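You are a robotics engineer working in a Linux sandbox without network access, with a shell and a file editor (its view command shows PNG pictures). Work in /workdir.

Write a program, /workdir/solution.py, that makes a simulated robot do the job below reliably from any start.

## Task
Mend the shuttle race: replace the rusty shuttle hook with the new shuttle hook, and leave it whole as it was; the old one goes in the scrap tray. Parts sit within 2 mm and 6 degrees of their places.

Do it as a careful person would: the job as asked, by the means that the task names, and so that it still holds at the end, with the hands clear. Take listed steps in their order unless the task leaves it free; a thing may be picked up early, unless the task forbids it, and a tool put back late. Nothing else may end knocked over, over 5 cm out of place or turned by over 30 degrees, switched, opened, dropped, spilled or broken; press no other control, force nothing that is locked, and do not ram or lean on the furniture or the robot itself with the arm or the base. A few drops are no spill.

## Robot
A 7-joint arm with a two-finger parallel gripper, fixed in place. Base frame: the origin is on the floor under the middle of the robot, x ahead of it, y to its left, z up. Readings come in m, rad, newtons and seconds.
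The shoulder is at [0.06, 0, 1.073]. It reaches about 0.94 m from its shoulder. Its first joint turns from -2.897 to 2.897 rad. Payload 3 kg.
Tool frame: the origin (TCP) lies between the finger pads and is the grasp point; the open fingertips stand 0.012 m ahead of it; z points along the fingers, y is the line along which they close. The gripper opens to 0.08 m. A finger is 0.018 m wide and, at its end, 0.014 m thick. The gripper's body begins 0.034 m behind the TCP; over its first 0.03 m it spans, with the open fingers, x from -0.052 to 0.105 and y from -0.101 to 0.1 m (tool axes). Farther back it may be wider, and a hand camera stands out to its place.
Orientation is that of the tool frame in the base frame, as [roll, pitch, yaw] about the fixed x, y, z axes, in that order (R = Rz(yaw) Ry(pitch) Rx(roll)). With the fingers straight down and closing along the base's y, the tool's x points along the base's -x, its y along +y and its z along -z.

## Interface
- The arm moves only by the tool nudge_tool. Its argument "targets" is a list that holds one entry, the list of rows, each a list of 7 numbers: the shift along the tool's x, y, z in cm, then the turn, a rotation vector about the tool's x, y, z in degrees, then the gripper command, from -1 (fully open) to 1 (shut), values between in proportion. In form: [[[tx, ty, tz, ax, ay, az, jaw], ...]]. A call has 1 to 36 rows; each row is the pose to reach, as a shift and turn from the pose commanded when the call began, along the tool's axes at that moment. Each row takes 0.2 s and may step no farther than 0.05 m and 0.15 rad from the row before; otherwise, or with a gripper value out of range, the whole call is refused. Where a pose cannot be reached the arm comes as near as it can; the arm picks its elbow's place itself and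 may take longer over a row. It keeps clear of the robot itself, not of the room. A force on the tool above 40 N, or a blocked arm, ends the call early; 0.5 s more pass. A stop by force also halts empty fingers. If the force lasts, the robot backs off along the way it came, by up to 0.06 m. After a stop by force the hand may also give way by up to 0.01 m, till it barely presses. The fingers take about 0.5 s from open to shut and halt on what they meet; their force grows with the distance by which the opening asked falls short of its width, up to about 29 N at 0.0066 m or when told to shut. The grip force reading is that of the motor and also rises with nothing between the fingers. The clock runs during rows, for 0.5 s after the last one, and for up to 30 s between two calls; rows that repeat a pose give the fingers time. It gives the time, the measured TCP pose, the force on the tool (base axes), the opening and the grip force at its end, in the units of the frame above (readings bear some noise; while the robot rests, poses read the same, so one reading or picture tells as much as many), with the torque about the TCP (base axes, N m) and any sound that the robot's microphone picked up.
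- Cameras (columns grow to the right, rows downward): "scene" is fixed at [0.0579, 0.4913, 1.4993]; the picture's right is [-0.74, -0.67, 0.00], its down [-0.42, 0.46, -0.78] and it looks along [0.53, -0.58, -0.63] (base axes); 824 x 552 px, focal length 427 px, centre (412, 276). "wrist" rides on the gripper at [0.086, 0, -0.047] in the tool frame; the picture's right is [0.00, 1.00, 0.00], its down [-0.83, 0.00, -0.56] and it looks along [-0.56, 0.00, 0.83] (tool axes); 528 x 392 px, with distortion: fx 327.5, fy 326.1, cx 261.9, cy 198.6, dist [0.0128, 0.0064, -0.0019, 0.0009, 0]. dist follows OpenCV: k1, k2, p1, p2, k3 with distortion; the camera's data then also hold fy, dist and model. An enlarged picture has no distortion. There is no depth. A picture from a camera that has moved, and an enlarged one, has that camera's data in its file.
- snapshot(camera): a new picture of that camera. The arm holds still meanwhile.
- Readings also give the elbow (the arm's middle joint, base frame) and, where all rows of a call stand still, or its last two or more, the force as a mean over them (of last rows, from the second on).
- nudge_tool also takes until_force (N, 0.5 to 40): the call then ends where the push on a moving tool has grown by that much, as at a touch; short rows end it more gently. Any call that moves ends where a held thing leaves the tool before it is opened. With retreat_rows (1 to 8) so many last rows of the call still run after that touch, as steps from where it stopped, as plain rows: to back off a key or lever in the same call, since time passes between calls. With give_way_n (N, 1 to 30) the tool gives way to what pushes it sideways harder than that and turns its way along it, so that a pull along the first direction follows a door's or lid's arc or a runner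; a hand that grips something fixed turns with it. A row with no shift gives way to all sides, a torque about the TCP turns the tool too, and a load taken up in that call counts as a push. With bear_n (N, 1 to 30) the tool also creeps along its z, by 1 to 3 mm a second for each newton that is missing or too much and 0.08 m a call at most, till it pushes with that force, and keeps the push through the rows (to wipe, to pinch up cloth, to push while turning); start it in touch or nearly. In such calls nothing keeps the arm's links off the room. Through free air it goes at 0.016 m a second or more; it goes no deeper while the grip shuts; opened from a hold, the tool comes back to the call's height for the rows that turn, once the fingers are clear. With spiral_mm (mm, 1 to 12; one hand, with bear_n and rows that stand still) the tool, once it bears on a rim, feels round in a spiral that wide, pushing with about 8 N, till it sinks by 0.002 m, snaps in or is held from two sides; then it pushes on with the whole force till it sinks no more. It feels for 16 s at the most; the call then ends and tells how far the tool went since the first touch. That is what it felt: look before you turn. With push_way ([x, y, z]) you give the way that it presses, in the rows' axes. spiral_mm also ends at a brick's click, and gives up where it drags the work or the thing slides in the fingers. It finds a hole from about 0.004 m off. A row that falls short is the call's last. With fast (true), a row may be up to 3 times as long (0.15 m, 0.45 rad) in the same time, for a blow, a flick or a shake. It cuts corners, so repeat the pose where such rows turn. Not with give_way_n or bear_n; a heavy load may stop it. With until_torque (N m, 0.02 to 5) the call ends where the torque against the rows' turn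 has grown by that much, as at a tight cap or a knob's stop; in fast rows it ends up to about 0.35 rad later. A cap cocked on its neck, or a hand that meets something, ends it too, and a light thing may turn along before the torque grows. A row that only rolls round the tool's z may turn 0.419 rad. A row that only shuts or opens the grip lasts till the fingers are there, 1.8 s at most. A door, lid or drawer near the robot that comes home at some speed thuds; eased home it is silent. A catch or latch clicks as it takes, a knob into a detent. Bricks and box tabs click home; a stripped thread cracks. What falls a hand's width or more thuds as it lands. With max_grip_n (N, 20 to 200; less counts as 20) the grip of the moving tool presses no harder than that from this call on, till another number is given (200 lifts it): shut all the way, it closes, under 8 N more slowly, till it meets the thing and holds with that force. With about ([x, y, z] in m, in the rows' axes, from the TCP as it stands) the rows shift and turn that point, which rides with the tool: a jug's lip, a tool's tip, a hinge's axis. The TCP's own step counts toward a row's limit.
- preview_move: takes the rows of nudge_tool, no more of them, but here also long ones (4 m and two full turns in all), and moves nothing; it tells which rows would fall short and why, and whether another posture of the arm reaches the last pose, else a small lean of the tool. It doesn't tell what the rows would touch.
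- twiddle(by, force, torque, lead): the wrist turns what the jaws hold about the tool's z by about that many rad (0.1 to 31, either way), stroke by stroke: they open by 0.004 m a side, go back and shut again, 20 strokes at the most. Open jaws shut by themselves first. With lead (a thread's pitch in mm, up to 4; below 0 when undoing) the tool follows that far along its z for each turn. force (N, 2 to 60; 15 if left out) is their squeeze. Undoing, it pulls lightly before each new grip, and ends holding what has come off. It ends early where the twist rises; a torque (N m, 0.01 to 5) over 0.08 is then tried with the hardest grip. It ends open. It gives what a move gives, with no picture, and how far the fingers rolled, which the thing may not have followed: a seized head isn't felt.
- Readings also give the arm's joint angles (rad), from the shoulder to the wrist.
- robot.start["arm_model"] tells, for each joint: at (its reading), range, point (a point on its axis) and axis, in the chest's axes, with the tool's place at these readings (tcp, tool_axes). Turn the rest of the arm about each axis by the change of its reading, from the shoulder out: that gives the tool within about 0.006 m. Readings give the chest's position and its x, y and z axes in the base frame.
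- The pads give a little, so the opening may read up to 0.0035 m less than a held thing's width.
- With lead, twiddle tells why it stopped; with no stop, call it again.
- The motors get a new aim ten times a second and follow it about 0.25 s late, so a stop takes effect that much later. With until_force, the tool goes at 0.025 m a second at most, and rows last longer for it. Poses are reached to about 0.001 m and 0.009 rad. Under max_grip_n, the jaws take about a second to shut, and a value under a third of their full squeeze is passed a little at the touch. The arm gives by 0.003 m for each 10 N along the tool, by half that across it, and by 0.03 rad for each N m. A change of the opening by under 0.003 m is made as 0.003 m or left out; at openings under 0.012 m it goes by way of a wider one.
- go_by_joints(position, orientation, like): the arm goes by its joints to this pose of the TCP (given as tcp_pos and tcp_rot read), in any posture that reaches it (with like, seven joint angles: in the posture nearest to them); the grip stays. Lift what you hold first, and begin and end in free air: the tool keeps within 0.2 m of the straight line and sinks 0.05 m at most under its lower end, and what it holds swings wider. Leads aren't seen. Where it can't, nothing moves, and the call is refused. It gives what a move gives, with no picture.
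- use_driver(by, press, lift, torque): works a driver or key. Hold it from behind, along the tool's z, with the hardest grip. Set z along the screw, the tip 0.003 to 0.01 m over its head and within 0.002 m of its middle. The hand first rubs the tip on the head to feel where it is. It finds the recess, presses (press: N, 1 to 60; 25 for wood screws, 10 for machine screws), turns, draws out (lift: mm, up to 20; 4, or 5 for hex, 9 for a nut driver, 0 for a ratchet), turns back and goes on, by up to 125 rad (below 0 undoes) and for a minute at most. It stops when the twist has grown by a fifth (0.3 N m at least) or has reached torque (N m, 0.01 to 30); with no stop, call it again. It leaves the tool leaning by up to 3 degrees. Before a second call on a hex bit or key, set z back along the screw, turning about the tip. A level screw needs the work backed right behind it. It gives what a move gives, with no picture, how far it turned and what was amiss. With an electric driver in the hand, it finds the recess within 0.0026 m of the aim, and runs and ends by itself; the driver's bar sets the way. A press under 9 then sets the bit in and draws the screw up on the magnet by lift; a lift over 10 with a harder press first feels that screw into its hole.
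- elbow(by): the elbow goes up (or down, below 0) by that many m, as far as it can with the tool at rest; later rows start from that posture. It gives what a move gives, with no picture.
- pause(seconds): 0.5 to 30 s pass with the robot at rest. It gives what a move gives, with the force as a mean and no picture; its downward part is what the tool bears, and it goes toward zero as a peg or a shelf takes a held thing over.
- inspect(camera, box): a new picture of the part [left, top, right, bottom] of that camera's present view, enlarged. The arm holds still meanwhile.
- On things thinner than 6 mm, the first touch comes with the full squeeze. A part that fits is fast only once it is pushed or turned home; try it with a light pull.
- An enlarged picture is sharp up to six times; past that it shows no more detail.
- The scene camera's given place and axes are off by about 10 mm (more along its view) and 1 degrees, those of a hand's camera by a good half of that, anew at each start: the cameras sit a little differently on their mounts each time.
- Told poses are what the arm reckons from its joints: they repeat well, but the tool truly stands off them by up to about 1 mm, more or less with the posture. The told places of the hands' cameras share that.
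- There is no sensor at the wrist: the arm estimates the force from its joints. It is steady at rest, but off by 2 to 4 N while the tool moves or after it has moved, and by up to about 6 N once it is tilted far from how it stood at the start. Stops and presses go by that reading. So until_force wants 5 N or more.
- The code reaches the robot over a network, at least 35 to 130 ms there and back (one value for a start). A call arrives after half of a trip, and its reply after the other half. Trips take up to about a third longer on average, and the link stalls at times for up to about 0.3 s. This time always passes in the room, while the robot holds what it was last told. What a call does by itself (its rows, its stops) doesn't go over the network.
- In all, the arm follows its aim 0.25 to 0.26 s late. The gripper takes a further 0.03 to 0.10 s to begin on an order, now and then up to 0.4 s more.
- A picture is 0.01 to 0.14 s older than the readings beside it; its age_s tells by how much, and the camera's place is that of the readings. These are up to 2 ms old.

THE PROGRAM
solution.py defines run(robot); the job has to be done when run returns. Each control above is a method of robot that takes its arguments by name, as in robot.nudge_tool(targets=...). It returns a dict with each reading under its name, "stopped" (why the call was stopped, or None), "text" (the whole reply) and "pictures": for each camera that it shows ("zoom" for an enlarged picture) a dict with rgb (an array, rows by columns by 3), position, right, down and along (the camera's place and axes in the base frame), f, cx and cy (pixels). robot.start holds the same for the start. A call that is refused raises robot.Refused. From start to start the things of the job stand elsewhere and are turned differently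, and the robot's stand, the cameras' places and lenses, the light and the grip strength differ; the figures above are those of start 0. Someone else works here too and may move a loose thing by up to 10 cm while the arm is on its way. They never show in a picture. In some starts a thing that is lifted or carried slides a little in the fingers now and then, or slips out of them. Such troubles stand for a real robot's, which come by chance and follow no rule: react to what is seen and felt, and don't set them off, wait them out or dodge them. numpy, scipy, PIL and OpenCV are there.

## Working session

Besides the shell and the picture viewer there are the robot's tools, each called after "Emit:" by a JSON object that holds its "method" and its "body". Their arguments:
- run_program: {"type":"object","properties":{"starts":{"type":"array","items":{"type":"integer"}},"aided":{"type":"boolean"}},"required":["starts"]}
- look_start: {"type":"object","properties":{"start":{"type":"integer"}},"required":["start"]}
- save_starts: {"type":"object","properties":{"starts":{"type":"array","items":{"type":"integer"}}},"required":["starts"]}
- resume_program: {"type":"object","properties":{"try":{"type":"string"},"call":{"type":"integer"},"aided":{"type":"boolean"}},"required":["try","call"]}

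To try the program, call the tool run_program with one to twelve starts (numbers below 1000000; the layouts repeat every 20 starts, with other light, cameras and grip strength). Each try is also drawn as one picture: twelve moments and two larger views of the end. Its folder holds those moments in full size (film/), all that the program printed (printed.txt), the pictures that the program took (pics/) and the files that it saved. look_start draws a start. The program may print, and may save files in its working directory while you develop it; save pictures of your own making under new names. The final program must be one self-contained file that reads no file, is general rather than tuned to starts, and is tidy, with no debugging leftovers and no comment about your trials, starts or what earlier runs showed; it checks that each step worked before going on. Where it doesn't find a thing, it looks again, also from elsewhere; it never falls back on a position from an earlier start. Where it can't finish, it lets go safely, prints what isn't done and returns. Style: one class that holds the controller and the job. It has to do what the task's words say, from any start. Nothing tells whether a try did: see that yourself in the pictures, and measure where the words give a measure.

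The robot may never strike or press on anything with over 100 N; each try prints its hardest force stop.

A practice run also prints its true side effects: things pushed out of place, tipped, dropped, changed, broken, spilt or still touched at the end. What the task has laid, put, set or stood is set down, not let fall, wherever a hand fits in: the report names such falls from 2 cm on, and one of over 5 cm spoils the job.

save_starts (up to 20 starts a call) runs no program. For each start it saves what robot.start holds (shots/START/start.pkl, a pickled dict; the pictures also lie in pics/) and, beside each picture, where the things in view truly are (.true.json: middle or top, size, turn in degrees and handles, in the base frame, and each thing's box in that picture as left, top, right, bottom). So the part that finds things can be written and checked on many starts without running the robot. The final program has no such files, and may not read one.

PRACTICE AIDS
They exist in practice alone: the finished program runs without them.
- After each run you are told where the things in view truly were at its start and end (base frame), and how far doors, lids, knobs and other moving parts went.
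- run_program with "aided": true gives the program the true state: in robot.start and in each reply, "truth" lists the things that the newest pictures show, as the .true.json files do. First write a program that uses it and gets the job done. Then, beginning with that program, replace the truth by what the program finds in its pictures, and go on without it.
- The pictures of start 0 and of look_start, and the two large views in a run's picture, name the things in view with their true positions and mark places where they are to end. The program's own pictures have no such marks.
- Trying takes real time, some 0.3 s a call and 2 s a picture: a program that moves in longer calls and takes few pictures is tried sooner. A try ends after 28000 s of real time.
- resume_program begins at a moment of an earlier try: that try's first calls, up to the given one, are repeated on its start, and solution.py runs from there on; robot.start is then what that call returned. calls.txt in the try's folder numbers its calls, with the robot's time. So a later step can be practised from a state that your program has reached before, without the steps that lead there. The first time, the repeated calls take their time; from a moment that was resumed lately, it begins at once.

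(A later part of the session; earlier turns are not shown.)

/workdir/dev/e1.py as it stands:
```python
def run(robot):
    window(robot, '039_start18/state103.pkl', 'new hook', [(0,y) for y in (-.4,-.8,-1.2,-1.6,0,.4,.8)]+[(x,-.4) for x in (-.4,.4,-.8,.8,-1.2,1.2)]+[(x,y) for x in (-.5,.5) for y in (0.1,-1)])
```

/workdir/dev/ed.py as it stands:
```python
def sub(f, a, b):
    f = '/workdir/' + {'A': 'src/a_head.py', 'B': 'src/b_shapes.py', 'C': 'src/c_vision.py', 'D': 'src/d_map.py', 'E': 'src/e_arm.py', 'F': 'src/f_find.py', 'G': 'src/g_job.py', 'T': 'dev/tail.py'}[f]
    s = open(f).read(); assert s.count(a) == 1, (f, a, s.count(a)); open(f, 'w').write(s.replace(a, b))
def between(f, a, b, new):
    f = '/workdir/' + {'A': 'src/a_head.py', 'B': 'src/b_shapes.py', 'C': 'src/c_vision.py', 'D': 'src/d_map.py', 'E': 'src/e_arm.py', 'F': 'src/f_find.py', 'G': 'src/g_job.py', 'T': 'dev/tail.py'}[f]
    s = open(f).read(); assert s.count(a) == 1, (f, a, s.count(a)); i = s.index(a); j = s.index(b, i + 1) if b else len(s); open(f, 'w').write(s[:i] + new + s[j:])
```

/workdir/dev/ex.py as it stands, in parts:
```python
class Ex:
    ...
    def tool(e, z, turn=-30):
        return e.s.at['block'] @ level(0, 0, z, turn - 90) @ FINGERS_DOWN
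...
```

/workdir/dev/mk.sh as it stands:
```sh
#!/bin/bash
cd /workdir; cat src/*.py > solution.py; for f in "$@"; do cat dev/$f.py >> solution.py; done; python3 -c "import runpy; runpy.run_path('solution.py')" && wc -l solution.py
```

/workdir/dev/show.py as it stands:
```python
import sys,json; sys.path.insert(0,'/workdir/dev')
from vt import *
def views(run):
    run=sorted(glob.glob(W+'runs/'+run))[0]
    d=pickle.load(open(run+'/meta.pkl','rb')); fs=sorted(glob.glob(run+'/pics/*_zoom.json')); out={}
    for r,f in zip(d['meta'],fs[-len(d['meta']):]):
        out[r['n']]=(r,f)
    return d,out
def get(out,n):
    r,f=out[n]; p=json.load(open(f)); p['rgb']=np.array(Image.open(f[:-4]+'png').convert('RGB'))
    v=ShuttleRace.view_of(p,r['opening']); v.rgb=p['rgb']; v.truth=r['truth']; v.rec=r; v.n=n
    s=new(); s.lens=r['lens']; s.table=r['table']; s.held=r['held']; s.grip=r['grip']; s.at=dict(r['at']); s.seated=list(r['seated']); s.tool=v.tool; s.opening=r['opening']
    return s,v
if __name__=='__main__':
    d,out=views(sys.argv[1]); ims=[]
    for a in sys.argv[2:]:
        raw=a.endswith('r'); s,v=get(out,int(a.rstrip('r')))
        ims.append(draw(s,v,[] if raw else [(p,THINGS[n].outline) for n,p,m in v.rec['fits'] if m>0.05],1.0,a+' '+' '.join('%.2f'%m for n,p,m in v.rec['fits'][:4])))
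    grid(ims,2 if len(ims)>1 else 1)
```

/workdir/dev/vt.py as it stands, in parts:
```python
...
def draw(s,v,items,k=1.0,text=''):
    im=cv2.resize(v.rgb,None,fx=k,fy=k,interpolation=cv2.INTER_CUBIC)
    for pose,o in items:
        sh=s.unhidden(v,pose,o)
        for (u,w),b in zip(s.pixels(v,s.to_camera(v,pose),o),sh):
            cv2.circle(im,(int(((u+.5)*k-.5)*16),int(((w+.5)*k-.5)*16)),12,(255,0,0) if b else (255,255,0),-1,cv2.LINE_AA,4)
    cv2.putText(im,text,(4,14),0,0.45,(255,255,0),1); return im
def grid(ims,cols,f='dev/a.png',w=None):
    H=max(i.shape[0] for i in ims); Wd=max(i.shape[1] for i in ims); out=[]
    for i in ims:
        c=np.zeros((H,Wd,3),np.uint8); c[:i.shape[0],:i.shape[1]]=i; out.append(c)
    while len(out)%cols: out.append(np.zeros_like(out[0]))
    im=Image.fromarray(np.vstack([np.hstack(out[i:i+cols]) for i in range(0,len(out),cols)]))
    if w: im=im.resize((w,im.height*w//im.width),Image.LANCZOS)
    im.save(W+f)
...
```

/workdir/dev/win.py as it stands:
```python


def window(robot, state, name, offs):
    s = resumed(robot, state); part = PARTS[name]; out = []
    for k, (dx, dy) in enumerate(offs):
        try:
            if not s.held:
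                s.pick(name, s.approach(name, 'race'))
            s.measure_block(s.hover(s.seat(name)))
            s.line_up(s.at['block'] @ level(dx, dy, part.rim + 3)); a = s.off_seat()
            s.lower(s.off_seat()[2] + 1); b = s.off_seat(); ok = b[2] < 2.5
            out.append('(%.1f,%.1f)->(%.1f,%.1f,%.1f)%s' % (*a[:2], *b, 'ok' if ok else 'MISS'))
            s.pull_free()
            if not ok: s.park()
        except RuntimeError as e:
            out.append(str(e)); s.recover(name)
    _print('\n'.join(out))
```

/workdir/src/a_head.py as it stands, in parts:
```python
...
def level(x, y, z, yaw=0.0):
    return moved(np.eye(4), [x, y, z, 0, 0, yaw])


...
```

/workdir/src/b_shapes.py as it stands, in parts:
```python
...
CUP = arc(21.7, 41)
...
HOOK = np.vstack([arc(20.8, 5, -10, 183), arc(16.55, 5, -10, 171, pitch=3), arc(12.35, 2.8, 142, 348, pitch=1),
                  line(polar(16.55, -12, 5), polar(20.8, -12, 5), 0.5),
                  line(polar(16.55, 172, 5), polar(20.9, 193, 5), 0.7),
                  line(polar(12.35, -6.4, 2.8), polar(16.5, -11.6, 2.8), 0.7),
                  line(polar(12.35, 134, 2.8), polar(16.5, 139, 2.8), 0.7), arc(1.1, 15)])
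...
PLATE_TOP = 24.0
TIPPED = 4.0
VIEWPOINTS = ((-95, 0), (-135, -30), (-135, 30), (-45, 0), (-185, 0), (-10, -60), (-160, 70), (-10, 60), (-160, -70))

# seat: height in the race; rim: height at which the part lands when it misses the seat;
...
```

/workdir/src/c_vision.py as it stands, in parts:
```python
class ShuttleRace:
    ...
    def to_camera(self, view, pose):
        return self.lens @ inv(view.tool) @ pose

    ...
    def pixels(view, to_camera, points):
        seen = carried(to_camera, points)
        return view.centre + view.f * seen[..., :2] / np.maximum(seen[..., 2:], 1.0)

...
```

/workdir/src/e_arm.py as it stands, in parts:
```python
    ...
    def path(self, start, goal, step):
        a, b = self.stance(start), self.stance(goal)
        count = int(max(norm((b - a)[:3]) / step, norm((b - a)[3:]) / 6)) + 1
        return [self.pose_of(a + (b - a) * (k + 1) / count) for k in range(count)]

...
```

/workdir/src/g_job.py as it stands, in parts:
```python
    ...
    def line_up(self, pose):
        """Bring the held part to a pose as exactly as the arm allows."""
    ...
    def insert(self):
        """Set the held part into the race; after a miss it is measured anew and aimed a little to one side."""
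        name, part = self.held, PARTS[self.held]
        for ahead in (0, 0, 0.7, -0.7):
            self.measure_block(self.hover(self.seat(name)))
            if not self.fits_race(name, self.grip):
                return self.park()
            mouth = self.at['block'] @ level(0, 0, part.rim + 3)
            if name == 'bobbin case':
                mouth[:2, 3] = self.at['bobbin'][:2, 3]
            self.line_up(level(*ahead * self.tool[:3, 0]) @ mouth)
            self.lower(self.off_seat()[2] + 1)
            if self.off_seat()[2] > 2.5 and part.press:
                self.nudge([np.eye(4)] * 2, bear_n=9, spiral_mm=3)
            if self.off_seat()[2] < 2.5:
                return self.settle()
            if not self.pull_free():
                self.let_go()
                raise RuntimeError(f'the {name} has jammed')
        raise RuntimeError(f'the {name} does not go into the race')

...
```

```bash
cd /workdir; grep -E "PICK|lower|hold|block 20" runs/044_start18/log.txt | grep -v "rel \[-[0-9][0-9]\|rel \[[0-9][0-9]" | awk '$1<130' | sed 's/  */ /g; s/new hook //' | cut -c1-150
```

```text
 2 130.1 PICK [281.2 560.9 796.0 y2.7 t0.0] turn 0 room 11.3 reach 89.7
 6 136.2 hold 6 grip [ 0.2 0.01 18.73] change [0.21 0.01 0.1 ] [-0. -0.01 0.4 ] m 0.81 [281.4 560.7 776.9 y92.3 t0.0] 
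 10 142.8 hold 10 grip [ 0.37 -0.01 18.54] change [ 0.18 -0.03 -0.19] [-0. -0.21 0.81] m 0.72 [216.5 688.7 839.6 y60.4 t0.4] 
 10 142.8 spot 10 block 20 [216.7 688.1 777.2 y61.3 t0.1] m 0.76 rel [-0.3 0.2 -0.4 y0.1 t0.0] 
 12 144.5 hold 12 grip [ 0.44 -0.03 18.5 ] change [ 0.06 -0.02 -0.04] [-0. 0.09 -0.18] m 0.73 [218.2 687.6 821.0 y61.1 t0.2] 
 14 145.5 hold 14 grip [ 0.48 -0.02 18.46] change [ 0.05 0.01 -0.04] [-0. 0.05 0.15] m 0.72 [216.7 687.7 821.0 y60.9 t0.2] 
 15 147.4 lower False rel [-0.1 -0.2 4.4 y-0.5 t0.2]
 19 152.0 hold 19 grip [ 0.48 0.13 18.5 ] change [-0. 0.15 0.03] [-0. 0.04 0.66] m 0.74 [235.3 576.2 838.9 y60.8 t0.2] 
 26 160.5 PICK [236.3 576.1 796.6 y-26.9 t0.0] turn -0 room 14.3 reach 123.9
 30 165.9 hold 30 grip [ 0.13 0.02 19.6 ] change [0.08 0.02 0.05] [-0. 0. 1.22] m 0.80 [236.3 575.9 777.5 y61.9 t0.0] 
 35 172.9 hold 35 grip [ 0.15 -0. 19.6 ] change [ 0.02 -0.02 -0. ] [-0. 0.17 0.12] m 0.75 [216.5 688.5 838.9 y61.3 t0.4] 
 35 172.9 spot 35 block 20 [217.1 688.1 777.6 y61.3 t0.1] m 0.75 rel [0.2 -0.4 0.4 y-0.1 t0.0] 
 37 174.7 hold 37 grip [ 0.17 -0.01 19.57] change [ 0.02 -0.01 -0.03] [-0. -0.09 0.1 ] m 0.72 [218.4 687.6 821.4 y61.2 t0.2] 
 39 175.7 hold 39 grip [ 0.14 -0.02 19.6 ] change [-0.03 -0.01 0.03] [-0. 0.05 -0.18] m 0.72 [218.1 688.3 821.2 y61.4 t0.1] 
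 41 176.6 hold 41 grip [ 0.15 0.01 19.62] change [0. 0.03 0.02] [-0. 0.07 -0.06] m 0.74 [217.5 687.0 821.4 y61.4 t0.1] 
 43 179.3 lower True rel [0.3 -0.6 -0.1 y0.1 t0.1]
 46 181.9 hold 46 grip [ 0.18 0.01 19.59] change [ 0.03 0.01 -0.03] [-0. 0.05 0.33] m 0.75 [217.5 688.3 838.8 y61.1 t0.1] 
 46 181.9 spot 46 block 20 [216.9 688.2 777.3 y61.3 t0.1] m 0.75 rel [-0.0 0.3 -0.3 y0.0 t0.0] 
 48 183.7 hold 48 grip [ 0.17 -0. 19.58] change [-0.01 -0.02 -0. ] [-0. -0.07 -0.06] m 0.72 [217.8 687.6 821.8 y61.2 t0.1] 
 49 185.8 lower True rel [-0.1 -1.4 0.0 y-0.2 t0.2]
 52 188.5 hold 52 grip [ 0.14 0. 19.6 ] change [-0.03 0. 0.02] [-0. 0.03 0.03] m 0.75 [217.2 687.8 839.0 y61.6 t0.4] 
 52 188.5 spot 52 block 20 [216.8 688.6 777.4 y61.4 t0.1] m 0.76 rel [0.3 0.3 0.1 y0.1 t0.0] 
 54 190.2 hold 54 grip [ 0.17 0. 19.6 ] change [0.04 0. 0. ] [-0. 0.04 -0.24] m 0.72 [218.5 688.0 822.1 y61.4 t0.1] 
 55 192.4 lower True rel [0.4 -1.8 0.0 y-0.1 t0.1]
 58 195.0 hold 58 grip [ 0.16 -0. 19.61] change [-0.01 -0.01 0.01] [-0. 0.05 0.21] m 0.74 [217.0 688.7 839.3 y61.1 t0.1] 
 58 195.0 spot 58 block 20 [217.0 688.4 777.4 y61.3 t0.1] m 0.75 rel [-0.0 -0.3 -0.0 y-0.1 t0.0] 
 60 196.8 hold 60 grip [ 0.18 0.01 19.59] change [ 0.02 0.02 -0.02] [-0. -0.06 -0.05] m 0.73 [216.7 688.6 821.4 y61.2 t0.1] 
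 61 198.8 lower False rel [-0.2 -0.3 4.0 y-0.1 t0.1]
 65 203.3 hold 65 grip [ 0.19 -0.15 19.48] change [ 0.01 -0.16 -0.11] [ 0. -0.56 -2.77] m 0.67 [236.9 576.1 839.4 y64.5 t0.8] 
 72 212.0 PICK [235.1 576.2 796.6 y-29.8 t0.0] turn -0 room 14.4 reach 126.9
 76 217.8 hold 76 grip [-0.04 0.02 19.33] change [0.05 0.02 0.17] [-0. 0. 0.65] m 0.80 [235.1 576.1 777.5 y59.5 t0.0] 
 81 224.8 hold 81 grip [-0.05 0.02 19.34] change [-0.01 -0. 0.02] [-0. 0.17 -0.12] m 0.73 [216.2 688.2 838.7 y61.4 t0.2] 
 81 224.8 spot 81 block 20 [216.8 688.2 777.2 y61.3 t0.1] m 0.76 rel [-0.3 0.1 -0.2 y-0.0 t0.0] 
 83 226.6 hold 83 grip [-0.06 0.01 19.34] change [-0.02 -0.01 -0. ] [-0. -0.04 0.11] m 0.74 [216.8 688.8 820.8 y61.3 t0.1] 
 85 227.5 hold 85 grip [-0.08 0.01 19.34] change [-0.02 0. -0. ] [-0. -0.06 0.01] m 0.72 [216.8 688.9 821.0 y61.3 t0.1] 
 87 228.5 hold 87 grip [-0.09 -0.01 19.36] change [-0. -0.02 0.02] [-0. -0.02 -0.11] m 0.74 [216.3 687.8 821.0 y61.4 t0.1] 
 89 231.2 lower True rel [0.2 -0.2 0.1 y0.2 t0.2]
 92 233.8 hold 92 grip [-0.05 0.01 19.35] change [ 0.04 0.02 -0.01] [-0. 0.18 -0.14] m 0.75 [217.0 687.4 838.1 y61.6 t0.2] 
 92 233.8 spot 92 block 20 [216.9 688.3 777.3 y61.3 t0.0] m 0.76 rel [0.2 -0.0 0.2 y0.0 t0.0] 
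 94 235.7 hold 94 grip [-0.07 0. 19.35] change [-0.02 -0.01 0. ] [ 0. -0.14 -0.15] m 0.70 [216.2 689.4 821.8 y61.2 t0.4] 
 96 236.6 hold 96 grip [-0.04 -0. 19.32] change [ 0.02 -0.01 -0.03] [-0. -0.05 0.08] m 0.73 [216.2 689.3 821.9 y61.1 t0.4] 
 98 237.5 hold 98 grip [-0.12 0.01 19.39] change [-0.07 0.01 0.07] [ 0. 0.01 -0.09] m 0.73 [215.7 688.4 821.8 y61.2 t0.4] 
100 240.4 lower False rel [0.4 0.5 4.6 y-0.1 t0.4]
104 245.0 hold 104 grip [-0.08 -0.03 19.24] change [ 0.04 -0.04 -0.14] [ 0. -0.64 -1.51] m 0.69 [236.2 576.4 839.9 y62.7 t0.7] 
111 253.6 PICK [235.0 575.9 796.6 y-29.0 t0.0] turn -0 room 14.4 reach 126.1
115 259.1 hold 115 grip [-0.12 0.05 19.3 ] change [0.15 0.05 0.09] [-0. -0. 1.16] m 0.82 [235.1 575.8 777.5 y59.8 t0.0] 
119 265.3 hold 119 grip [-0.04 0.05 19.23] change [ 0.08 -0. -0.07] [-0. 0.15 0.06] m 0.75 [215.5 688.0 838.8 y61.7 t0.2] 
119 265.3 spot 119 block 20 [217.0 688.2 777.4 y61.2 t0.0] m 0.75 rel [-0.1 -0.1 0.1 y-0.1 t0.0] 
121 267.1 hold 121 grip [-0.02 0.02 19.23] change [ 0.02 -0.03 0.01] [ 0. -0.04 0.02] m 0.76 [217.3 687.5 821.5 y61.1 t0.1] 
122 269.2 lower True rel [-0.0 -0.3 -0.1 y-0.1 t0.2]
125 271.9 hold 125 grip [-0.03 0.04 19.25] change [-0. 0.02 0.01] [-0. 0.07 0.01] m 0.74 [217.3 687.7 839.8 y61.1 t0.3] 
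125 271.9 spot 125 block 20 [216.8 688.6 777.3 y61.4 t0.1] m 0.74 rel [0.4 0.4 -0.1 y0.1 t0.0] 
127 273.8 hold 127 grip [-0.09 0.04 19.27] change [-0.06 0.01 0.02] [-0. -0.07 0.17] m 0.70 [217.7 689.3 821.3 y61.0 t0.1] 
129 274.7 hold 129 grip [-0.08 0.04 19.25] change [ 0.01 -0. -0.02] [-0. -0.06 -0.01] m 0.70 [217.6 689.3 821.4 y61.0 t0.1] 
```

```bash
cd /workdir; sed -i "s/^    _print('\\\\n'.join(out))/    _print('\\\\n'.join(out)); pickle.dump(dict(meta=s.meta), open('meta.pkl', 'wb'))/" dev/win.py; tail -2 dev/win.py; python3 - <<'E'
import sys; sys.path.insert(0,'dev')
from show import *
d,out=views('039_start18')
print([ (n,[f[0] for f in r['fits']]) for n,(r,f) in out.items() if 80<n<141])
E
```

```text
            out.append(str(e)); s.recover(name)
    _print('\n'.join(out)); pickle.dump(dict(meta=s.meta), open('meta.pkl', 'wb'))
[(83, ['race ring']), (85, ['block', 'rusty hook']), (90, ['rusty hook']), (95, ['rusty hook']), (96, ['tray']), (103, ['rusty hook']), (105, ['new hook']), (109, ['new hook']), (114, ['new hook', 'block']), (116, ['new hook']), (118, ['new hook']), (120, ['new hook']), (125, ['new hook', 'block']), (127, ['new hook']), (131, ['new hook', 'block']), (133, ['new hook']), (135, ['new hook']), (140, ['block', 'new hook'])]
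```

```bash
cd /workdir; python3 - <<'E'
import sys; sys.path.insert(0,'dev')
from show import *
d,out=views('039_start18'); ims=[]
for n in (85,114,120,140):
    s,v=get(out,n); b=s.at['block']
    if n in (85,140): b=[f[1] for f in v.rec['fits'] if f[0]=='block'][0]
    c=s.pixels(v,s.to_camera(v,b),np.array([[0,0,42.]]))[0].astype(int); h=int(v.f*30/norm(s.to_camera(v,b@level(0,0,41))[:3,3]))
    k=330/h; im=draw(s,v,[(b,CUP[::3])]+[(f[1],HOOK[::3]) for f in v.rec['fits'] if 'hook' in f[0]],k); c=(c*k).astype(int)
    im=cv2.copyMakeBorder(im,400,400,400,400,0); ims.append(im[c[1]+400-270:c[1]+400+270,c[0]+400-330:c[0]+400+330])
grid(ims,2)
E
```

```text
(no output)
```

View /workdir/dev/a.png

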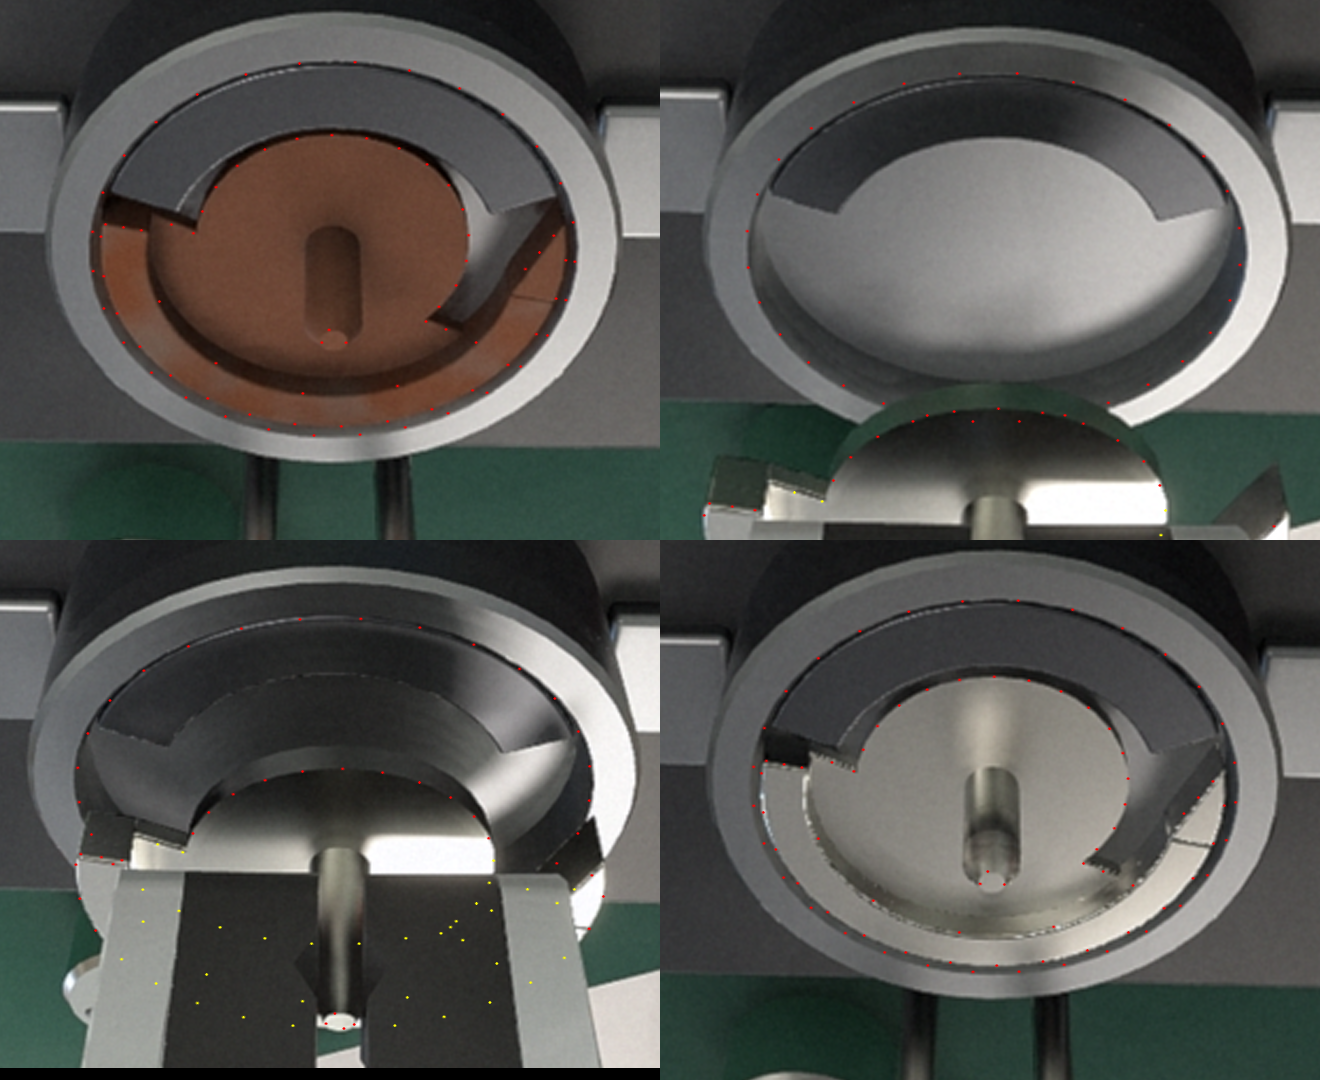

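```bash
cd /workdir/dev && python3 - <<'E'
from ed import *
sub('G',"        for ahead in (0, 0, 0.7, -0.7):\n","        for x, y in ((0, 0), (0, 0), (0.4, -0.4), (-0.4, 0.4), (0.4, 0.4), (-0.4, -0.4)):\n")
sub('G',"""            mouth = self.at['block'] @ level(0, 0, part.rim + 3)
""","""            mouth = self.at['block'] @ level(0, HOOK_AIM if name == 'new hook' else 0, part.rim + 3)
""")
sub('G',"self.line_up(level(*ahead * self.tool[:3, 0]) @ mouth)","self.line_up(mouth @ level(x, y, 0))")
sub('B',"TIPPED = 4.0\n","TIPPED = 4.0\nHOOK_AIM = -0.7  # The hook has more play toward the driver than toward the wall of the race.\n")
E
cd ..; dev/mk.sh tail
```

```text
1249 solution.py
```

Emit:
{"method": "run_program", "body": {"starts": [68,81,200,201,202,203,204,205,206,207,208,209], "aided": true}}

```text
start 68: the program ran to its end; ended at 310 s after 209 calls; force stops 0; side effects: none; picture: runs/045_start68/film.png
truly, at the start (base frame, m): race block middle [0.595, 0.454, 0.804], turned 41.0 degrees; new shuttle hook middle [0.53, 0.348, 0.784], turned 120.0 degrees; race ring middle [0.595, 0.454, 0.816], turned 41.0 degrees; bobbin case middle [0.587, 0.464, 0.823], turned 41.0 degrees; rusty shuttle hook middle [0.592, 0.458, 0.82], turned 41.0 degrees; race scrap top [0.464, 0.264, 0.781], turned 39.0 degrees; scrap tray middle [0.464, 0.264, 0.787], turned 39.0 degrees
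truly, at the end (base frame, m): race block middle [0.595, 0.454, 0.804], turned 41.0 degrees; new shuttle hook middle [0.592, 0.457, 0.82], turned 43.0 degrees; race ring middle [0.595, 0.454, 0.816], turned 42.0 degrees; bobbin case middle [0.587, 0.464, 0.823], turned 41.0 degrees; rusty shuttle hook middle [0.459, 0.267, 0.788], turned 42.0 degrees; race scrap top [0.464, 0.264, 0.781], turned 39.0 degrees; scrap tray middle [0.464, 0.264, 0.787], turned 39.0 degrees; thread spool middle [0.361, 0.44, 0.809], turned -133.0 degrees; thread spool middle [0.395, 0.474, 0.809], turned 179.0 degrees; thread spool middle [0.293, 0.44, 0.809], turned -54.0 degrees; thread spool middle [0.327, 0.474, 0.809], turned 144.0 degrees; thread spool middle [0.429, 0.508, 0.809], turned -27.0 degrees; thread spool middle [0.361, 0.508, 0.809], turned -172.0 degrees; spool rack middle [0.361, 0.474, 0.798], turned -135.0 degrees; thread spool middle [0.395, 0.542, 0.809], turned 90.0 degrees; lid middle [0.209, 0.52, 0.844], turned -135.0 degrees
The new hook is in, the race is whole again and the rusty hook lies in the scrap tray.
calls 209 pics 50 robot s 310 real s 388

start 81: the program ran to its end; ended at 325 s after 230 calls; force stops 0; side effects: none; picture: runs/045_start81/film.png
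truly, at the start (base frame, m): race block middle [0.093, 0.782, 0.804], turned 59.0 degrees; new shuttle hook middle [0.093, 0.669, 0.784], turned 36.0 degrees; race ring middle [0.093, 0.782, 0.816], turned 59.0 degrees; bobbin case middle [0.082, 0.788, 0.823], turned 59.0 degrees; rusty shuttle hook middle [0.089, 0.784, 0.82], turned 59.0 degrees; race scrap top [0.06, 0.583, 0.781], turned 90.0 degrees; lid middle [-0.22, 0.565, 0.844], turned -90.0 degrees; small jar middle [-0.22, 0.565, 0.811], turned -90.0 degrees; thread spool middle [-0.104, 0.568, 0.809], turned -9.0 degrees; thread spool middle [-0.104, 0.616, 0.809], turned -171.0 degrees; thread spool middle [-0.056, 0.616, 0.809], turned -88.0 degrees; button middle [-0.23, 0.638, 0.777], turned -40.0 degrees; button middle [-0.194, 0.637, 0.777], turned -87.0 degrees; thread spool middle [-0.104, 0.664, 0.809], turned -127.0 degrees; spool rack middle [-0.08, 0.64, 0.798], turned -90.0 degrees
truly, at the end (base frame, m): race block middle [0.093, 0.782, 0.804], turned 59.0 degrees; new shuttle hook middle [0.089, 0.783, 0.82], turned 61.0 degrees; race ring middle [0.093, 0.782, 0.816], turned 58.0 degrees; bobbin case middle [0.082, 0.788, 0.823], turned 58.0 degrees; rusty shuttle hook middle [0.052, 0.584, 0.788], turned 60.0 degrees; race scrap top [0.06, 0.583, 0.781], turned 90.0 degrees; scrap tray middle [0.06, 0.583, 0.787], turned 90.0 degrees; thread spool middle [-0.056, 0.616, 0.809], turned -88.0 degrees; thread spool middle [-0.056, 0.664, 0.809], turned -136.0 degrees; thread spool middle [-0.056, 0.712, 0.809], turned 18.0 degrees; thread spool middle [-0.104, 0.616, 0.809], turned -171.0 degrees; thread spool middle [-0.104, 0.568, 0.809], turned -9.0 degrees; thread spool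 middle [-0.104, 0.664, 0.809], turned -127.0 degrees; spool rack middle [-0.08, 0.64, 0.798], turned -90.0 degrees; thread spool middle [-0.104, 0.712, 0.809], turned 135.0 degrees; lid middle [-0.22, 0.565, 0.844], turned -90.0 degrees
Setback: the bobbin case slipped out of the fingers.
Setback: the bobbin case is not where it was.
The new hook is in, the race is whole again and the rusty hook lies in the scrap tray.
calls 230 pics 62 robot s 324 real s 429

start 200: the program ran to its end; ended at 314 s after 235 calls; force stops 0; side effects: none; picture: runs/045_start200/film.png
truly, at the start (base frame, m): race block middle [0.713, 0.443, 0.804], turned 74.0 degrees; race ring middle [0.713, 0.443, 0.816], turned 74.0 degrees; bobbin case middle [0.701, 0.446, 0.823], turned 74.0 degrees; race scrap top [0.636, 0.325, 0.781], turned -72.0 degrees
truly, at the end (base frame, m): race block middle [0.713, 0.443, 0.804], turned 73.0 degrees; new shuttle hook middle [0.709, 0.444, 0.82], turned 76.0 degrees; race ring middle [0.713, 0.443, 0.816], turned 73.0 degrees; bobbin case middle [0.701, 0.446, 0.823], turned 74.0 degrees; rusty shuttle hook middle [0.63, 0.325, 0.788], turned 74.0 degrees; race scrap top [0.636, 0.325, 0.781], turned -72.0 degrees; thread spool middle [0.502, 0.511, 0.809], turned -133.0 degrees; scrap tray middle [0.636, 0.325, 0.787], turned -72.0 degrees; thread spool middle [0.536, 0.545, 0.809], turned 179.0 degrees; thread spool middle [0.434, 0.511, 0.809], turned -54.0 degrees; thread spool middle [0.468, 0.545, 0.809], turned 144.0 degrees; thread spool middle [0.57, 0.579, 0.809], turned -27.0 degrees; thread spool middle [0.502, 0.579, 0.809], turned -172.0 degrees; spool rack middle [0.502, 0.545, 0.798],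 turned -135.0 degrees; thread spool middle [0.536, 0.612, 0.809], turned 90.0 degrees; lid middle [0.35, 0.591, 0.844], turned -135.0 degrees
Setback: the fingers met something over the new hook.
The new hook is in, the race is whole again and the rusty hook lies in the scrap tray.
calls 235 pics 61 robot s 314 real s 386

start 201: the program ran to its end; ended at 268 s after 195 calls; force stops 0; side effects: none; picture: runs/045_start201/film.png
truly, at the start (base frame, m): race block middle [0.093, 0.782, 0.804], turned 59.0 degrees; new shuttle hook middle [0.093, 0.669, 0.784], turned 36.0 degrees; race ring middle [0.093, 0.782, 0.816], turned 59.0 degrees; bobbin case middle [0.082, 0.788, 0.823], turned 59.0 degrees; rusty shuttle hook middle [0.089, 0.784, 0.82], turned 59.0 degrees; race scrap top [0.06, 0.583, 0.781], turned 90.0 degrees; scrap tray middle [0.06, 0.583, 0.787], turned 90.0 degrees; thread spool middle [-0.056, 0.616, 0.809], turned -88.0 degrees; thread spool middle [-0.104, 0.568, 0.809], turned -9.0 degrees; thread spool middle [-0.056, 0.664, 0.809], turned -136.0 degrees; thread spool middle [-0.104, 0.616, 0.809], turned -171.0 degrees; spool rack middle [-0.08, 0.64, 0.798], turned -90.0 degrees
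truly, at the end (base frame, m): race block middle [0.093, 0.782, 0.804], turned 59.0 degrees; new shuttle hook middle [0.09, 0.784, 0.82], turned 60.0 degrees; race ring middle [0.093, 0.782, 0.816], turned 59.0 degrees; bobbin case middle [0.082, 0.788, 0.823], turned 59.0 degrees; rusty shuttle hook middle [0.056, 0.584, 0.788], turned 59.0 degrees; race scrap top [0.06, 0.583, 0.781], turned 90.0 degrees; scrap tray middle [0.06, 0.583, 0.787], turned 90.0 degrees; thread spool middle [-0.056, 0.616, 0.809], turned -88.0 degrees; thread spool middle [-0.056, 0.664, 0.809], turned -136.0 degrees; thread spool middle [-0.056, 0.712, 0.809], turned 18.0 degrees; thread spool middle [-0.104, 0.568, 0.809], turned -9.0 degrees; thread spool middle [-0.104, 0.616, 0.809], turned -171.0 degrees; thread spool middle [-0.104, 0.664, 0.809], turned -127.0 degrees; spool rack middle [-0.08, 0.64, 0.798], turned -90.0 degrees; thread spool middle [-0.104, 0.712, 0.809], turned 135.0 degrees; tailor's chalk middle [-0.069, 0.83, 0.778], turned -70.0 degrees
The new hook is in, the race is whole again and the rusty hook lies in the scrap tray.
calls 195 pics 49 robot s 268 real s 358

start 202: the program ran to its end; ended at 350 s after 275 calls; force stops 0; side effects: none; picture: runs/045_start202/film.png
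truly, at the start (base frame, m): race block middle [0.023, 0.701, 0.804], turned 99.0 degrees; new shuttle hook middle [0.018, 0.822, 0.784], turned -125.0 degrees; race ring middle [0.023, 0.701, 0.816], turned 99.0 degrees; bobbin case middle [0.011, 0.699, 0.823], turned 99.0 degrees; rusty shuttle hook middle [0.019, 0.7, 0.82], turned 99.0 degrees; race scrap top [0.069, 0.567, 0.781], turned 148.0 degrees; thread spool middle [-0.154, 0.568, 0.809], turned -9.0 degrees; scrap tray middle [0.069, 0.567, 0.787], turned 148.0 degrees; thread spool middle [-0.106, 0.616, 0.809], turned -88.0 degrees; thread spool middle [-0.154, 0.616, 0.809], turned -171.0 degrees; thread spool middle [-0.106, 0.664, 0.809], turned -136.0 degrees; lid middle [-0.27, 0.565, 0.844], turned -90.0 degrees; spool rack middle [-0.13, 0.64, 0.798], turned -90.0 degrees; thread spool middle [-0.154, 0.664, 0.809], turned -127.0 degrees; thread spool middle [-0.106, 0.712, 0.809], turned 18.0 degrees; small jar middle [-0.27, 0.565, 0.811], turned -90.0 degrees
truly, at the end (base frame, m): race block middle [0.023, 0.701, 0.804], turned 99.0 degrees; new shuttle hook middle [0.019, 0.699, 0.82], turned 100.0 degrees; race ring middle [0.023, 0.701, 0.816], turned 99.0 degrees; bobbin case middle [0.011, 0.699, 0.823], turned 99.0 degrees; rusty shuttle hook middle [0.064, 0.565, 0.788], turned 111.0 degrees; race scrap top [0.069, 0.567, 0.781], turned 148.0 degrees; scrap tray middle [0.069, 0.567, 0.787], turned 148.0 degrees; thread spool middle [-0.106, 0.616, 0.809], turned -88.0 degrees; thread spool middle [-0.106, 0.664, 0.809], turned -136.0 degrees; thread spool middle [-0.154, 0.568, 0.809], turned -9.0 degrees; thread spool middle [-0.106, 0.712, 0.809], turned 18.0 degrees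; thread spool middle [-0.154, 0.616, 0.809], turned -171.0 degrees; thread spool middle [-0.154, 0.664, 0.809], turned -127.0 degrees; spool rack middle [-0.13, 0.64, 0.798], turned -90.0 degrees; thread spool middle [-0.154, 0.712, 0.809], turned 135.0 degrees; lid middle [-0.27, 0.565, 0.844], turned -90.0 degrees
Setback: the rusty hook slipped out of the fingers.
Setback: the rusty hook is not where it was.
The new hook is in, the race is whole again and the rusty hook lies in the scrap tray.
calls 275 pics 73 robot s 350 real s 469

start 203: the program ran to its end; ended at 239 s after 190 calls; force stops 0; side effects: none; picture: runs/045_start203/film.png
truly, at the start (base frame, m): race block middle [0.186, 0.732, 0.804], turned 56.0 degrees; new shuttle hook middle [0.233, 0.495, 0.784], turned -91.0 degrees; race ring middle [0.186, 0.732, 0.816], turned 56.0 degrees; bobbin case middle [0.175, 0.739, 0.823], turned 56.0 degrees; rusty shuttle hook middle [0.182, 0.734, 0.82], turned 56.0 degrees; race scrap top [0.177, 0.569, 0.781], turned 0.0 degrees; scrap tray middle [0.177, 0.569, 0.787], turned 0.0 degrees
truly, at the end (base frame, m): race block middle [0.186, 0.732, 0.804], turned 56.0 degrees; new shuttle hook middle [0.182, 0.734, 0.82], turned 57.0 degrees; race ring middle [0.186, 0.732, 0.816], turned 56.0 degrees; bobbin case middle [0.176, 0.739, 0.823], turned 56.0 degrees; rusty shuttle hook middle [0.173, 0.571, 0.788], turned 56.0 degrees; race scrap top [0.177, 0.569, 0.781], turned 0.0 degrees; scrap tray middle [0.177, 0.569, 0.787], turned 0.0 degrees; thread spool middle [-0.006, 0.566, 0.809], turned -88.0 degrees; thread spool middle [-0.006, 0.614, 0.809], turned -136.0 degrees; thread spool middle [-0.054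, 0.518, 0.809], turned -9.0 degrees; thread spool middle [-0.054, 0.566, 0.809], turned -171.0 degrees; thread spool middle [-0.006, 0.662, 0.809], turned 18.0 degrees; thread spool middle [-0.054, 0.614, 0.809], turned -127.0 degrees; spool rack middle [-0.03, 0.59, 0.798], turned -90.0 degrees; thread spool middle [-0.054, 0.662, 0.809], turned 135.0 degrees; small jar middle [-0.17, 0.515, 0.811], turned -90.0 degrees
The new hook is in, the race is whole again and the rusty hook lies in the scrap tray.
calls 190 pics 49 robot s 239 real s 332

start 204: the program ran to its end; ended at 282 s after 204 calls; force stops 0; side effects: none; picture: runs/045_start204/film.png
truly, at the start (base frame, m): race block middle [0.165, 0.789, 0.804], turned 111.0 degrees; new shuttle hook middle [0.219, 0.667, 0.784], turned -26.0 degrees; race ring middle [0.165, 0.789, 0.816], turned 111.0 degrees; bobbin case middle [0.153, 0.785, 0.823], turned 111.0 degrees; rusty shuttle hook middle [0.161, 0.787, 0.82], turned 111.0 degrees; race scrap top [0.11, 0.633, 0.781], turned 90.0 degrees; scrap tray middle [0.11, 0.633, 0.787], turned 90.0 degrees; thread spool middle [-0.054, 0.618, 0.809], turned -9.0 degrees; thread spool middle [-0.006, 0.666, 0.809], turned -88.0 degrees; thread spool middle [-0.054, 0.666, 0.809], turned -171.0 degrees; thread spool middle [-0.006, 0.714, 0.809], turned -136.0 degrees; lid middle [-0.17, 0.615, 0.844], turned -90.0 degrees
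truly, at the end (base frame, m): race block middle [0.165, 0.789, 0.804], turned 111.0 degrees; new shuttle hook middle [0.161, 0.787, 0.82], turned 112.0 degrees; race ring middle [0.165, 0.789, 0.816], turned 116.0 degrees; bobbin case middle [0.153, 0.785, 0.823], turned 111.0 degrees; rusty shuttle hook middle [0.106, 0.629, 0.788], turned 137.0 degrees; race scrap top [0.11, 0.633, 0.781], turned 90.0 degrees; scrap tray middle [0.11, 0.633, 0.787], turned 90.0 degrees; thread spool middle [-0.006, 0.666, 0.809], turned -88.0 degrees; thread spool middle [-0.006, 0.714, 0.809], turned -136.0 degrees; thread spool middle [-0.054, 0.618, 0.809], turned -9.0 degrees; thread spool middle [-0.054, 0.666, 0.809], turned -171.0 degrees; thread spool middle [-0.006, 0.762, 0.809], turned 18.0 degrees; thread spool middle [-0.054, 0.714, 0.809], turned -127.0 degrees; spool rack middle [-0.03, 0.69, 0.798], turned -90.0 degrees; thread spool middle [-0.054, 0.762, 0.809], turned 135.0 degrees; lid middle [-0.17, 0.615, 0.844], turned -90.0 degrees
Setback: the rusty hook slipped out of the fingers.
The new hook is in, the race is whole again and the rusty hook lies in the scrap tray.
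calls 204 pics 53 robot s 282 real s 386

start 205: the program ran to its end; ended at 248 s after 190 calls; force stops 0; side effects: none; picture: runs/045_start205/film.png
truly, at the start (base frame, m): race block middle [0.105, 0.801, 0.804], turned 96.0 degrees; new shuttle hook middle [0.064, 0.67, 0.784], turned 61.0 degrees; race ring middle [0.105, 0.801, 0.816], turned 96.0 degrees; bobbin case middle [0.092, 0.8, 0.823], turned 96.0 degrees; rusty shuttle hook middle [0.101, 0.801, 0.82], turned 96.0 degrees; race scrap top [0.101, 0.567, 0.781], turned -170.0 degrees; lid middle [-0.22, 0.565, 0.844], turned -90.0 degrees; thread spool middle [-0.104, 0.568, 0.809], turned -9.0 degrees; thread spool middle [-0.104, 0.616, 0.809], turned -171.0 degrees; thread spool middle [-0.056, 0.616, 0.809], turned -88.0 degrees; small jar middle [-0.22, 0.565, 0.811], turned -90.0 degrees; thread spool middle [-0.104, 0.664, 0.809], turned -127.0 degrees; thread spool middle [-0.056, 0.664, 0.809], turned -136.0 degrees; spool rack middle [-0.08, 0.64, 0.798], turned -90.0 degrees; button middle [-0.194, 0.637, 0.777], turned -87.0 degrees; thread spool middle [-0.104, 0.712, 0.809], turned 135.0 degrees
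truly, at the end (base frame, m): race block middle [0.105, 0.801, 0.804], turned 96.0 degrees; new shuttle hook middle [0.1, 0.8, 0.82], turned 97.0 degrees; race ring middle [0.105, 0.801, 0.816], turned 95.0 degrees; bobbin case middle [0.092, 0.799, 0.823], turned 97.0 degrees; rusty shuttle hook middle [0.095, 0.565, 0.788], turned 96.0 degrees; race scrap top [0.101, 0.567, 0.781], turned -170.0 degrees; scrap tray middle [0.101, 0.567, 0.787], turned -170.0 degrees; thread spool middle [-0.056, 0.616, 0.809], turned -88.0 degrees; thread spool middle [-0.056, 0.664, 0.809], turned -136.0 degrees; thread spool middle [-0.104, 0.568, 0.809], turned -9.0 degrees; thread spool middle [-0.104, 0.616, 0.809], turned -171.0 degrees; thread spool middle [-0.056, 0.712, 0.809], turned 18.0 degrees; thread spool middle [-0.104, 0.664, 0.809], turned -127.0 degrees; spool rack middle [-0.08, 0.64, 0.798], turned -90.0 degrees; thread spool middle [-0.104, 0.712, 0.809], turned 135.0 degrees; lid middle [-0.22, 0.565, 0.844], turned -90.0 degrees
The new hook is in, the race is whole again and the rusty hook lies in the scrap tray.
calls 190 pics 49 robot s 248 real s 351

start 206: the program ran to its end; ended at 276 s after 215 calls; force stops 0; side effects: none; picture: runs/045_start206/film.png
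truly, at the start (base frame, m): race block middle [0.006, 0.767, 0.804], turned 100.0 degrees; new shuttle hook middle [0.09, 0.544, 0.784], turned 151.0 degrees; race ring middle [0.006, 0.767, 0.816], turned 100.0 degrees; bobbin case middle [-0.006, 0.765, 0.823], turned 100.0 degrees; rusty shuttle hook middle [0.002, 0.766, 0.82], turned 100.0 degrees; race scrap top [-0.006, 0.612, 0.781], turned 123.0 degrees; thread spool middle [-0.204, 0.568, 0.809], turned -9.0 degrees; lid middle [-0.32, 0.565, 0.844], turned -90.0 degrees; small jar middle [-0.32, 0.565, 0.811], turned -90.0 degrees; thread spool middle [-0.156, 0.616, 0.809], turned -88.0 degrees; thread spool middle [-0.204, 0.616, 0.809], turned -171.0 degrees; thread spool middle [-0.156, 0.664, 0.809], turned -136.0 degrees; thread spool middle [-0.204, 0.664, 0.809], turned -127.0 degrees; spool rack middle [-0.18, 0.64, 0.798], turned -90.0 degrees; scrap tray middle [-0.006, 0.612, 0.787], turned 123.0 degrees; button middle [-0.294, 0.637, 0.777], turned -87.0 degrees
truly, at the end (base frame, m): race block middle [0.006, 0.767, 0.804], turned 100.0 degrees; new shuttle hook middle [0.001, 0.766, 0.82], turned 99.0 degrees; race ring middle [0.006, 0.767, 0.816], turned 100.0 degrees; bobbin case middle [-0.006, 0.766, 0.823], turned 98.0 degrees; rusty shuttle hook middle [-0.011, 0.609, 0.788], turned 100.0 degrees; race scrap top [-0.006, 0.612, 0.781], turned 123.0 degrees; scrap tray middle [-0.006, 0.612, 0.787], turned 123.0 degrees; thread spool middle [-0.156, 0.616, 0.809], turned -88.0 degrees; thread spool middle [-0.156, 0.664, 0.809], turned -136.0 degrees; thread spool middle [-0.156, 0.712, 0.809], turned 18.0 degrees; thread spool middle [-0.204, 0.568, 0.809], turned -9.0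 degrees; thread spool middle [-0.204, 0.616, 0.809], turned -171.0 degrees; thread spool middle [-0.204, 0.664, 0.809], turned -127.0 degrees; spool rack middle [-0.18, 0.64, 0.798], turned -90.0 degrees; thread spool middle [-0.204, 0.712, 0.809], turned 135.0 degrees; lid middle [-0.32, 0.565, 0.844], turned -90.0 degrees
Setback: the fingers missed the bobbin case.
The new hook is in, the race is whole again and the rusty hook lies in the scrap tray.
calls 215 pics 56 robot s 276 real s 362

start 207: the program ran to its end; ended at 244 s after 188 calls; force stops 0; side effects: none; picture: runs/045_start207/film.png
truly, at the start (base frame, m): race block middle [0.192, 0.776, 0.804], turned 86.0 degrees; new shuttle hook middle [0.281, 0.676, 0.784], turned -54.0 degrees; race ring middle [0.192, 0.776, 0.816], turned 86.0 degrees; bobbin case middle [0.179, 0.777, 0.823], turned 86.0 degrees; race scrap top [0.177, 0.651, 0.781], turned 158.0 degrees; scrap tray middle [0.177, 0.651, 0.787], turned 158.0 degrees
truly, at the end (base frame, m): race block middle [0.192, 0.776, 0.804], turned 86.0 degrees; new shuttle hook middle [0.188, 0.776, 0.82], turned 86.0 degrees; race ring middle [0.192, 0.776, 0.816], turned 86.0 degrees; bobbin case middle [0.179, 0.777, 0.823], turned 86.0 degrees; rusty shuttle hook middle [0.171, 0.65, 0.788], turned 75.0 degrees; race scrap top [0.177, 0.651, 0.781], turned 158.0 degrees; scrap tray middle [0.177, 0.651, 0.787], turned 158.0 degrees; thread spool middle [0.044, 0.666, 0.809], turned -88.0 degrees; thread spool middle [0.044, 0.714, 0.809], turned -136.0 degrees; thread spool middle [0.044, 0.762, 0.809], turned 18.0 degrees; thread spool middle [-0.004, 0.618, 0.809], turned -9.0 degrees; thread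 spool middle [-0.004, 0.666, 0.809], turned -171.0 degrees; thread spool middle [-0.004, 0.714, 0.809], turned -127.0 degrees; spool rack middle [0.02, 0.69, 0.798], turned -90.0 degrees; thread spool middle [-0.004, 0.762, 0.809], turned 135.0 degrees; lid middle [-0.12, 0.615, 0.844], turned -90.0 degrees
The new hook is in, the race is whole again and the rusty hook lies in the scrap tray.
calls 188 pics 49 robot s 244 real s 333

start 208: the program ran to its end; ended at 290 s after 215 calls; force stops 0; side effects: none; picture: runs/045_start208/film.png
truly, at the start (base frame, m): race block middle [0.595, 0.455, 0.804], turned 41.0 degrees; new shuttle hook middle [0.53, 0.348, 0.784], turned 120.0 degrees; race ring middle [0.595, 0.455, 0.816], turned 41.0 degrees; bobbin case middle [0.587, 0.464, 0.823], turned 41.0 degrees; race scrap top [0.464, 0.265, 0.781], turned 39.0 degrees; scrap tray middle [0.464, 0.265, 0.787], turned 39.0 degrees
truly, at the end (base frame, m): race block middle [0.595, 0.454, 0.804], turned 41.0 degrees; new shuttle hook middle [0.593, 0.457, 0.82], turned 42.0 degrees; race ring middle [0.595, 0.454, 0.816], turned 42.0 degrees; bobbin case middle [0.587, 0.464, 0.823], turned 40.0 degrees; rusty shuttle hook middle [0.459, 0.268, 0.788], turned 42.0 degrees; race scrap top [0.464, 0.265, 0.781], turned 39.0 degrees; scrap tray middle [0.464, 0.265, 0.787], turned 39.0 degrees; thread spool middle [0.361, 0.44, 0.809], turned -133.0 degrees; thread spool middle [0.394, 0.474, 0.809], turned 179.0 degrees; thread spool middle [0.428, 0.508, 0.809], turned -27.0 degrees; thread spool middle [0.293, 0.44, 0.809], turned -54.0 degrees; thread spool middle [0.327, 0.474, 0.809], turned 144.0 degrees; thread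 spool middle [0.361, 0.508, 0.809], turned -172.0 degrees; spool rack middle [0.361, 0.474, 0.798], turned -135.0 degrees; thread spool middle [0.394, 0.542, 0.809], turned 90.0 degrees; lid middle [0.208, 0.52, 0.844], turned -135.0 degrees
The new hook is in, the race is whole again and the rusty hook lies in the scrap tray.
calls 215 pics 55 robot s 290 real s 391

start 209: the program ran to its end; ended at 441 s after 332 calls; force stops 0; side effects: none; picture: runs/045_start209/film.png
truly, at the start (base frame, m): race block middle [0.18, 0.781, 0.804], turned 111.0 degrees; new shuttle hook middle [0.213, 0.649, 0.784], turned 177.0 degrees; race ring middle [0.18, 0.781, 0.816], turned 111.0 degrees; bobbin case middle [0.168, 0.776, 0.823], turned 111.0 degrees; rusty shuttle hook middle [0.176, 0.779, 0.82], turned 111.0 degrees; race scrap top [0.11, 0.583, 0.781], turned 90.0 degrees; thread spool middle [-0.054, 0.568, 0.809], turned -9.0 degrees; thread spool middle [-0.006, 0.616, 0.809], turned -88.0 degrees; thread spool middle [-0.054, 0.616, 0.809], turned -171.0 degrees; scrap tray middle [0.11, 0.583, 0.787], turned 90.0 degrees; thread spool middle [-0.006, 0.664, 0.809], turned -136.0 degrees; lid middle [-0.17, 0.565, 0.844], turned -90.0 degrees; thread spool middle [-0.054, 0.664, 0.809], turned -127.0 degrees; spool rack middle [-0.03, 0.64, 0.798], turned -90.0 degrees; thread spool middle [-0.006, 0.712, 0.809], turned 18.0 degrees; small jar middle [-0.17, 0.565, 0.811], turned -90.0 degrees
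truly, at the end (base frame, m): race block middle [0.18, 0.781, 0.804], turned 111.0 degrees; new shuttle hook middle [0.176, 0.779, 0.82], turned 112.0 degrees; race ring middle [0.18, 0.781, 0.816], turned 73.0 degrees; bobbin case middle [0.168, 0.776, 0.823], turned 113.0 degrees; rusty shuttle hook middle [0.105, 0.581, 0.788], turned 111.0 degrees; race scrap top [0.11, 0.583, 0.781], turned 90.0 degrees; scrap tray middle [0.11, 0.583, 0.787], turned 90.0 degrees; thread spool middle [-0.006, 0.616, 0.809], turned -88.0 degrees; thread spool middle [-0.006, 0.664, 0.809], turned -136.0 degrees; thread spool middle [-0.054, 0.568, 0.809], turned -9.0 degrees; thread spool middle [-0.054, 0.616, 0.809], turned -171.0 degrees; thread spool middle [-0.006, 0.712, 0.809], turned 18.0 degrees; thread spool middle [-0.054, 0.664, 0.809], turned -127.0 degrees; spool rack middle [-0.03, 0.64, 0.798], turned -90.0 degrees; thread spool middle [-0.054, 0.712, 0.809], turned 135.0 degrees; lid middle [-0.17, 0.565, 0.844], turned -90.0 degrees
Setback: the race ring slipped out of the fingers.
Setback: the new hook does not go into the race.
Setback: no bare spot was found for the new hook.
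Setback: the race ring is not where it was.
The new hook is in, the race is whole again and the rusty hook lies in the scrap tray.
calls 332 pics 91 robot s 441 real s 576
```

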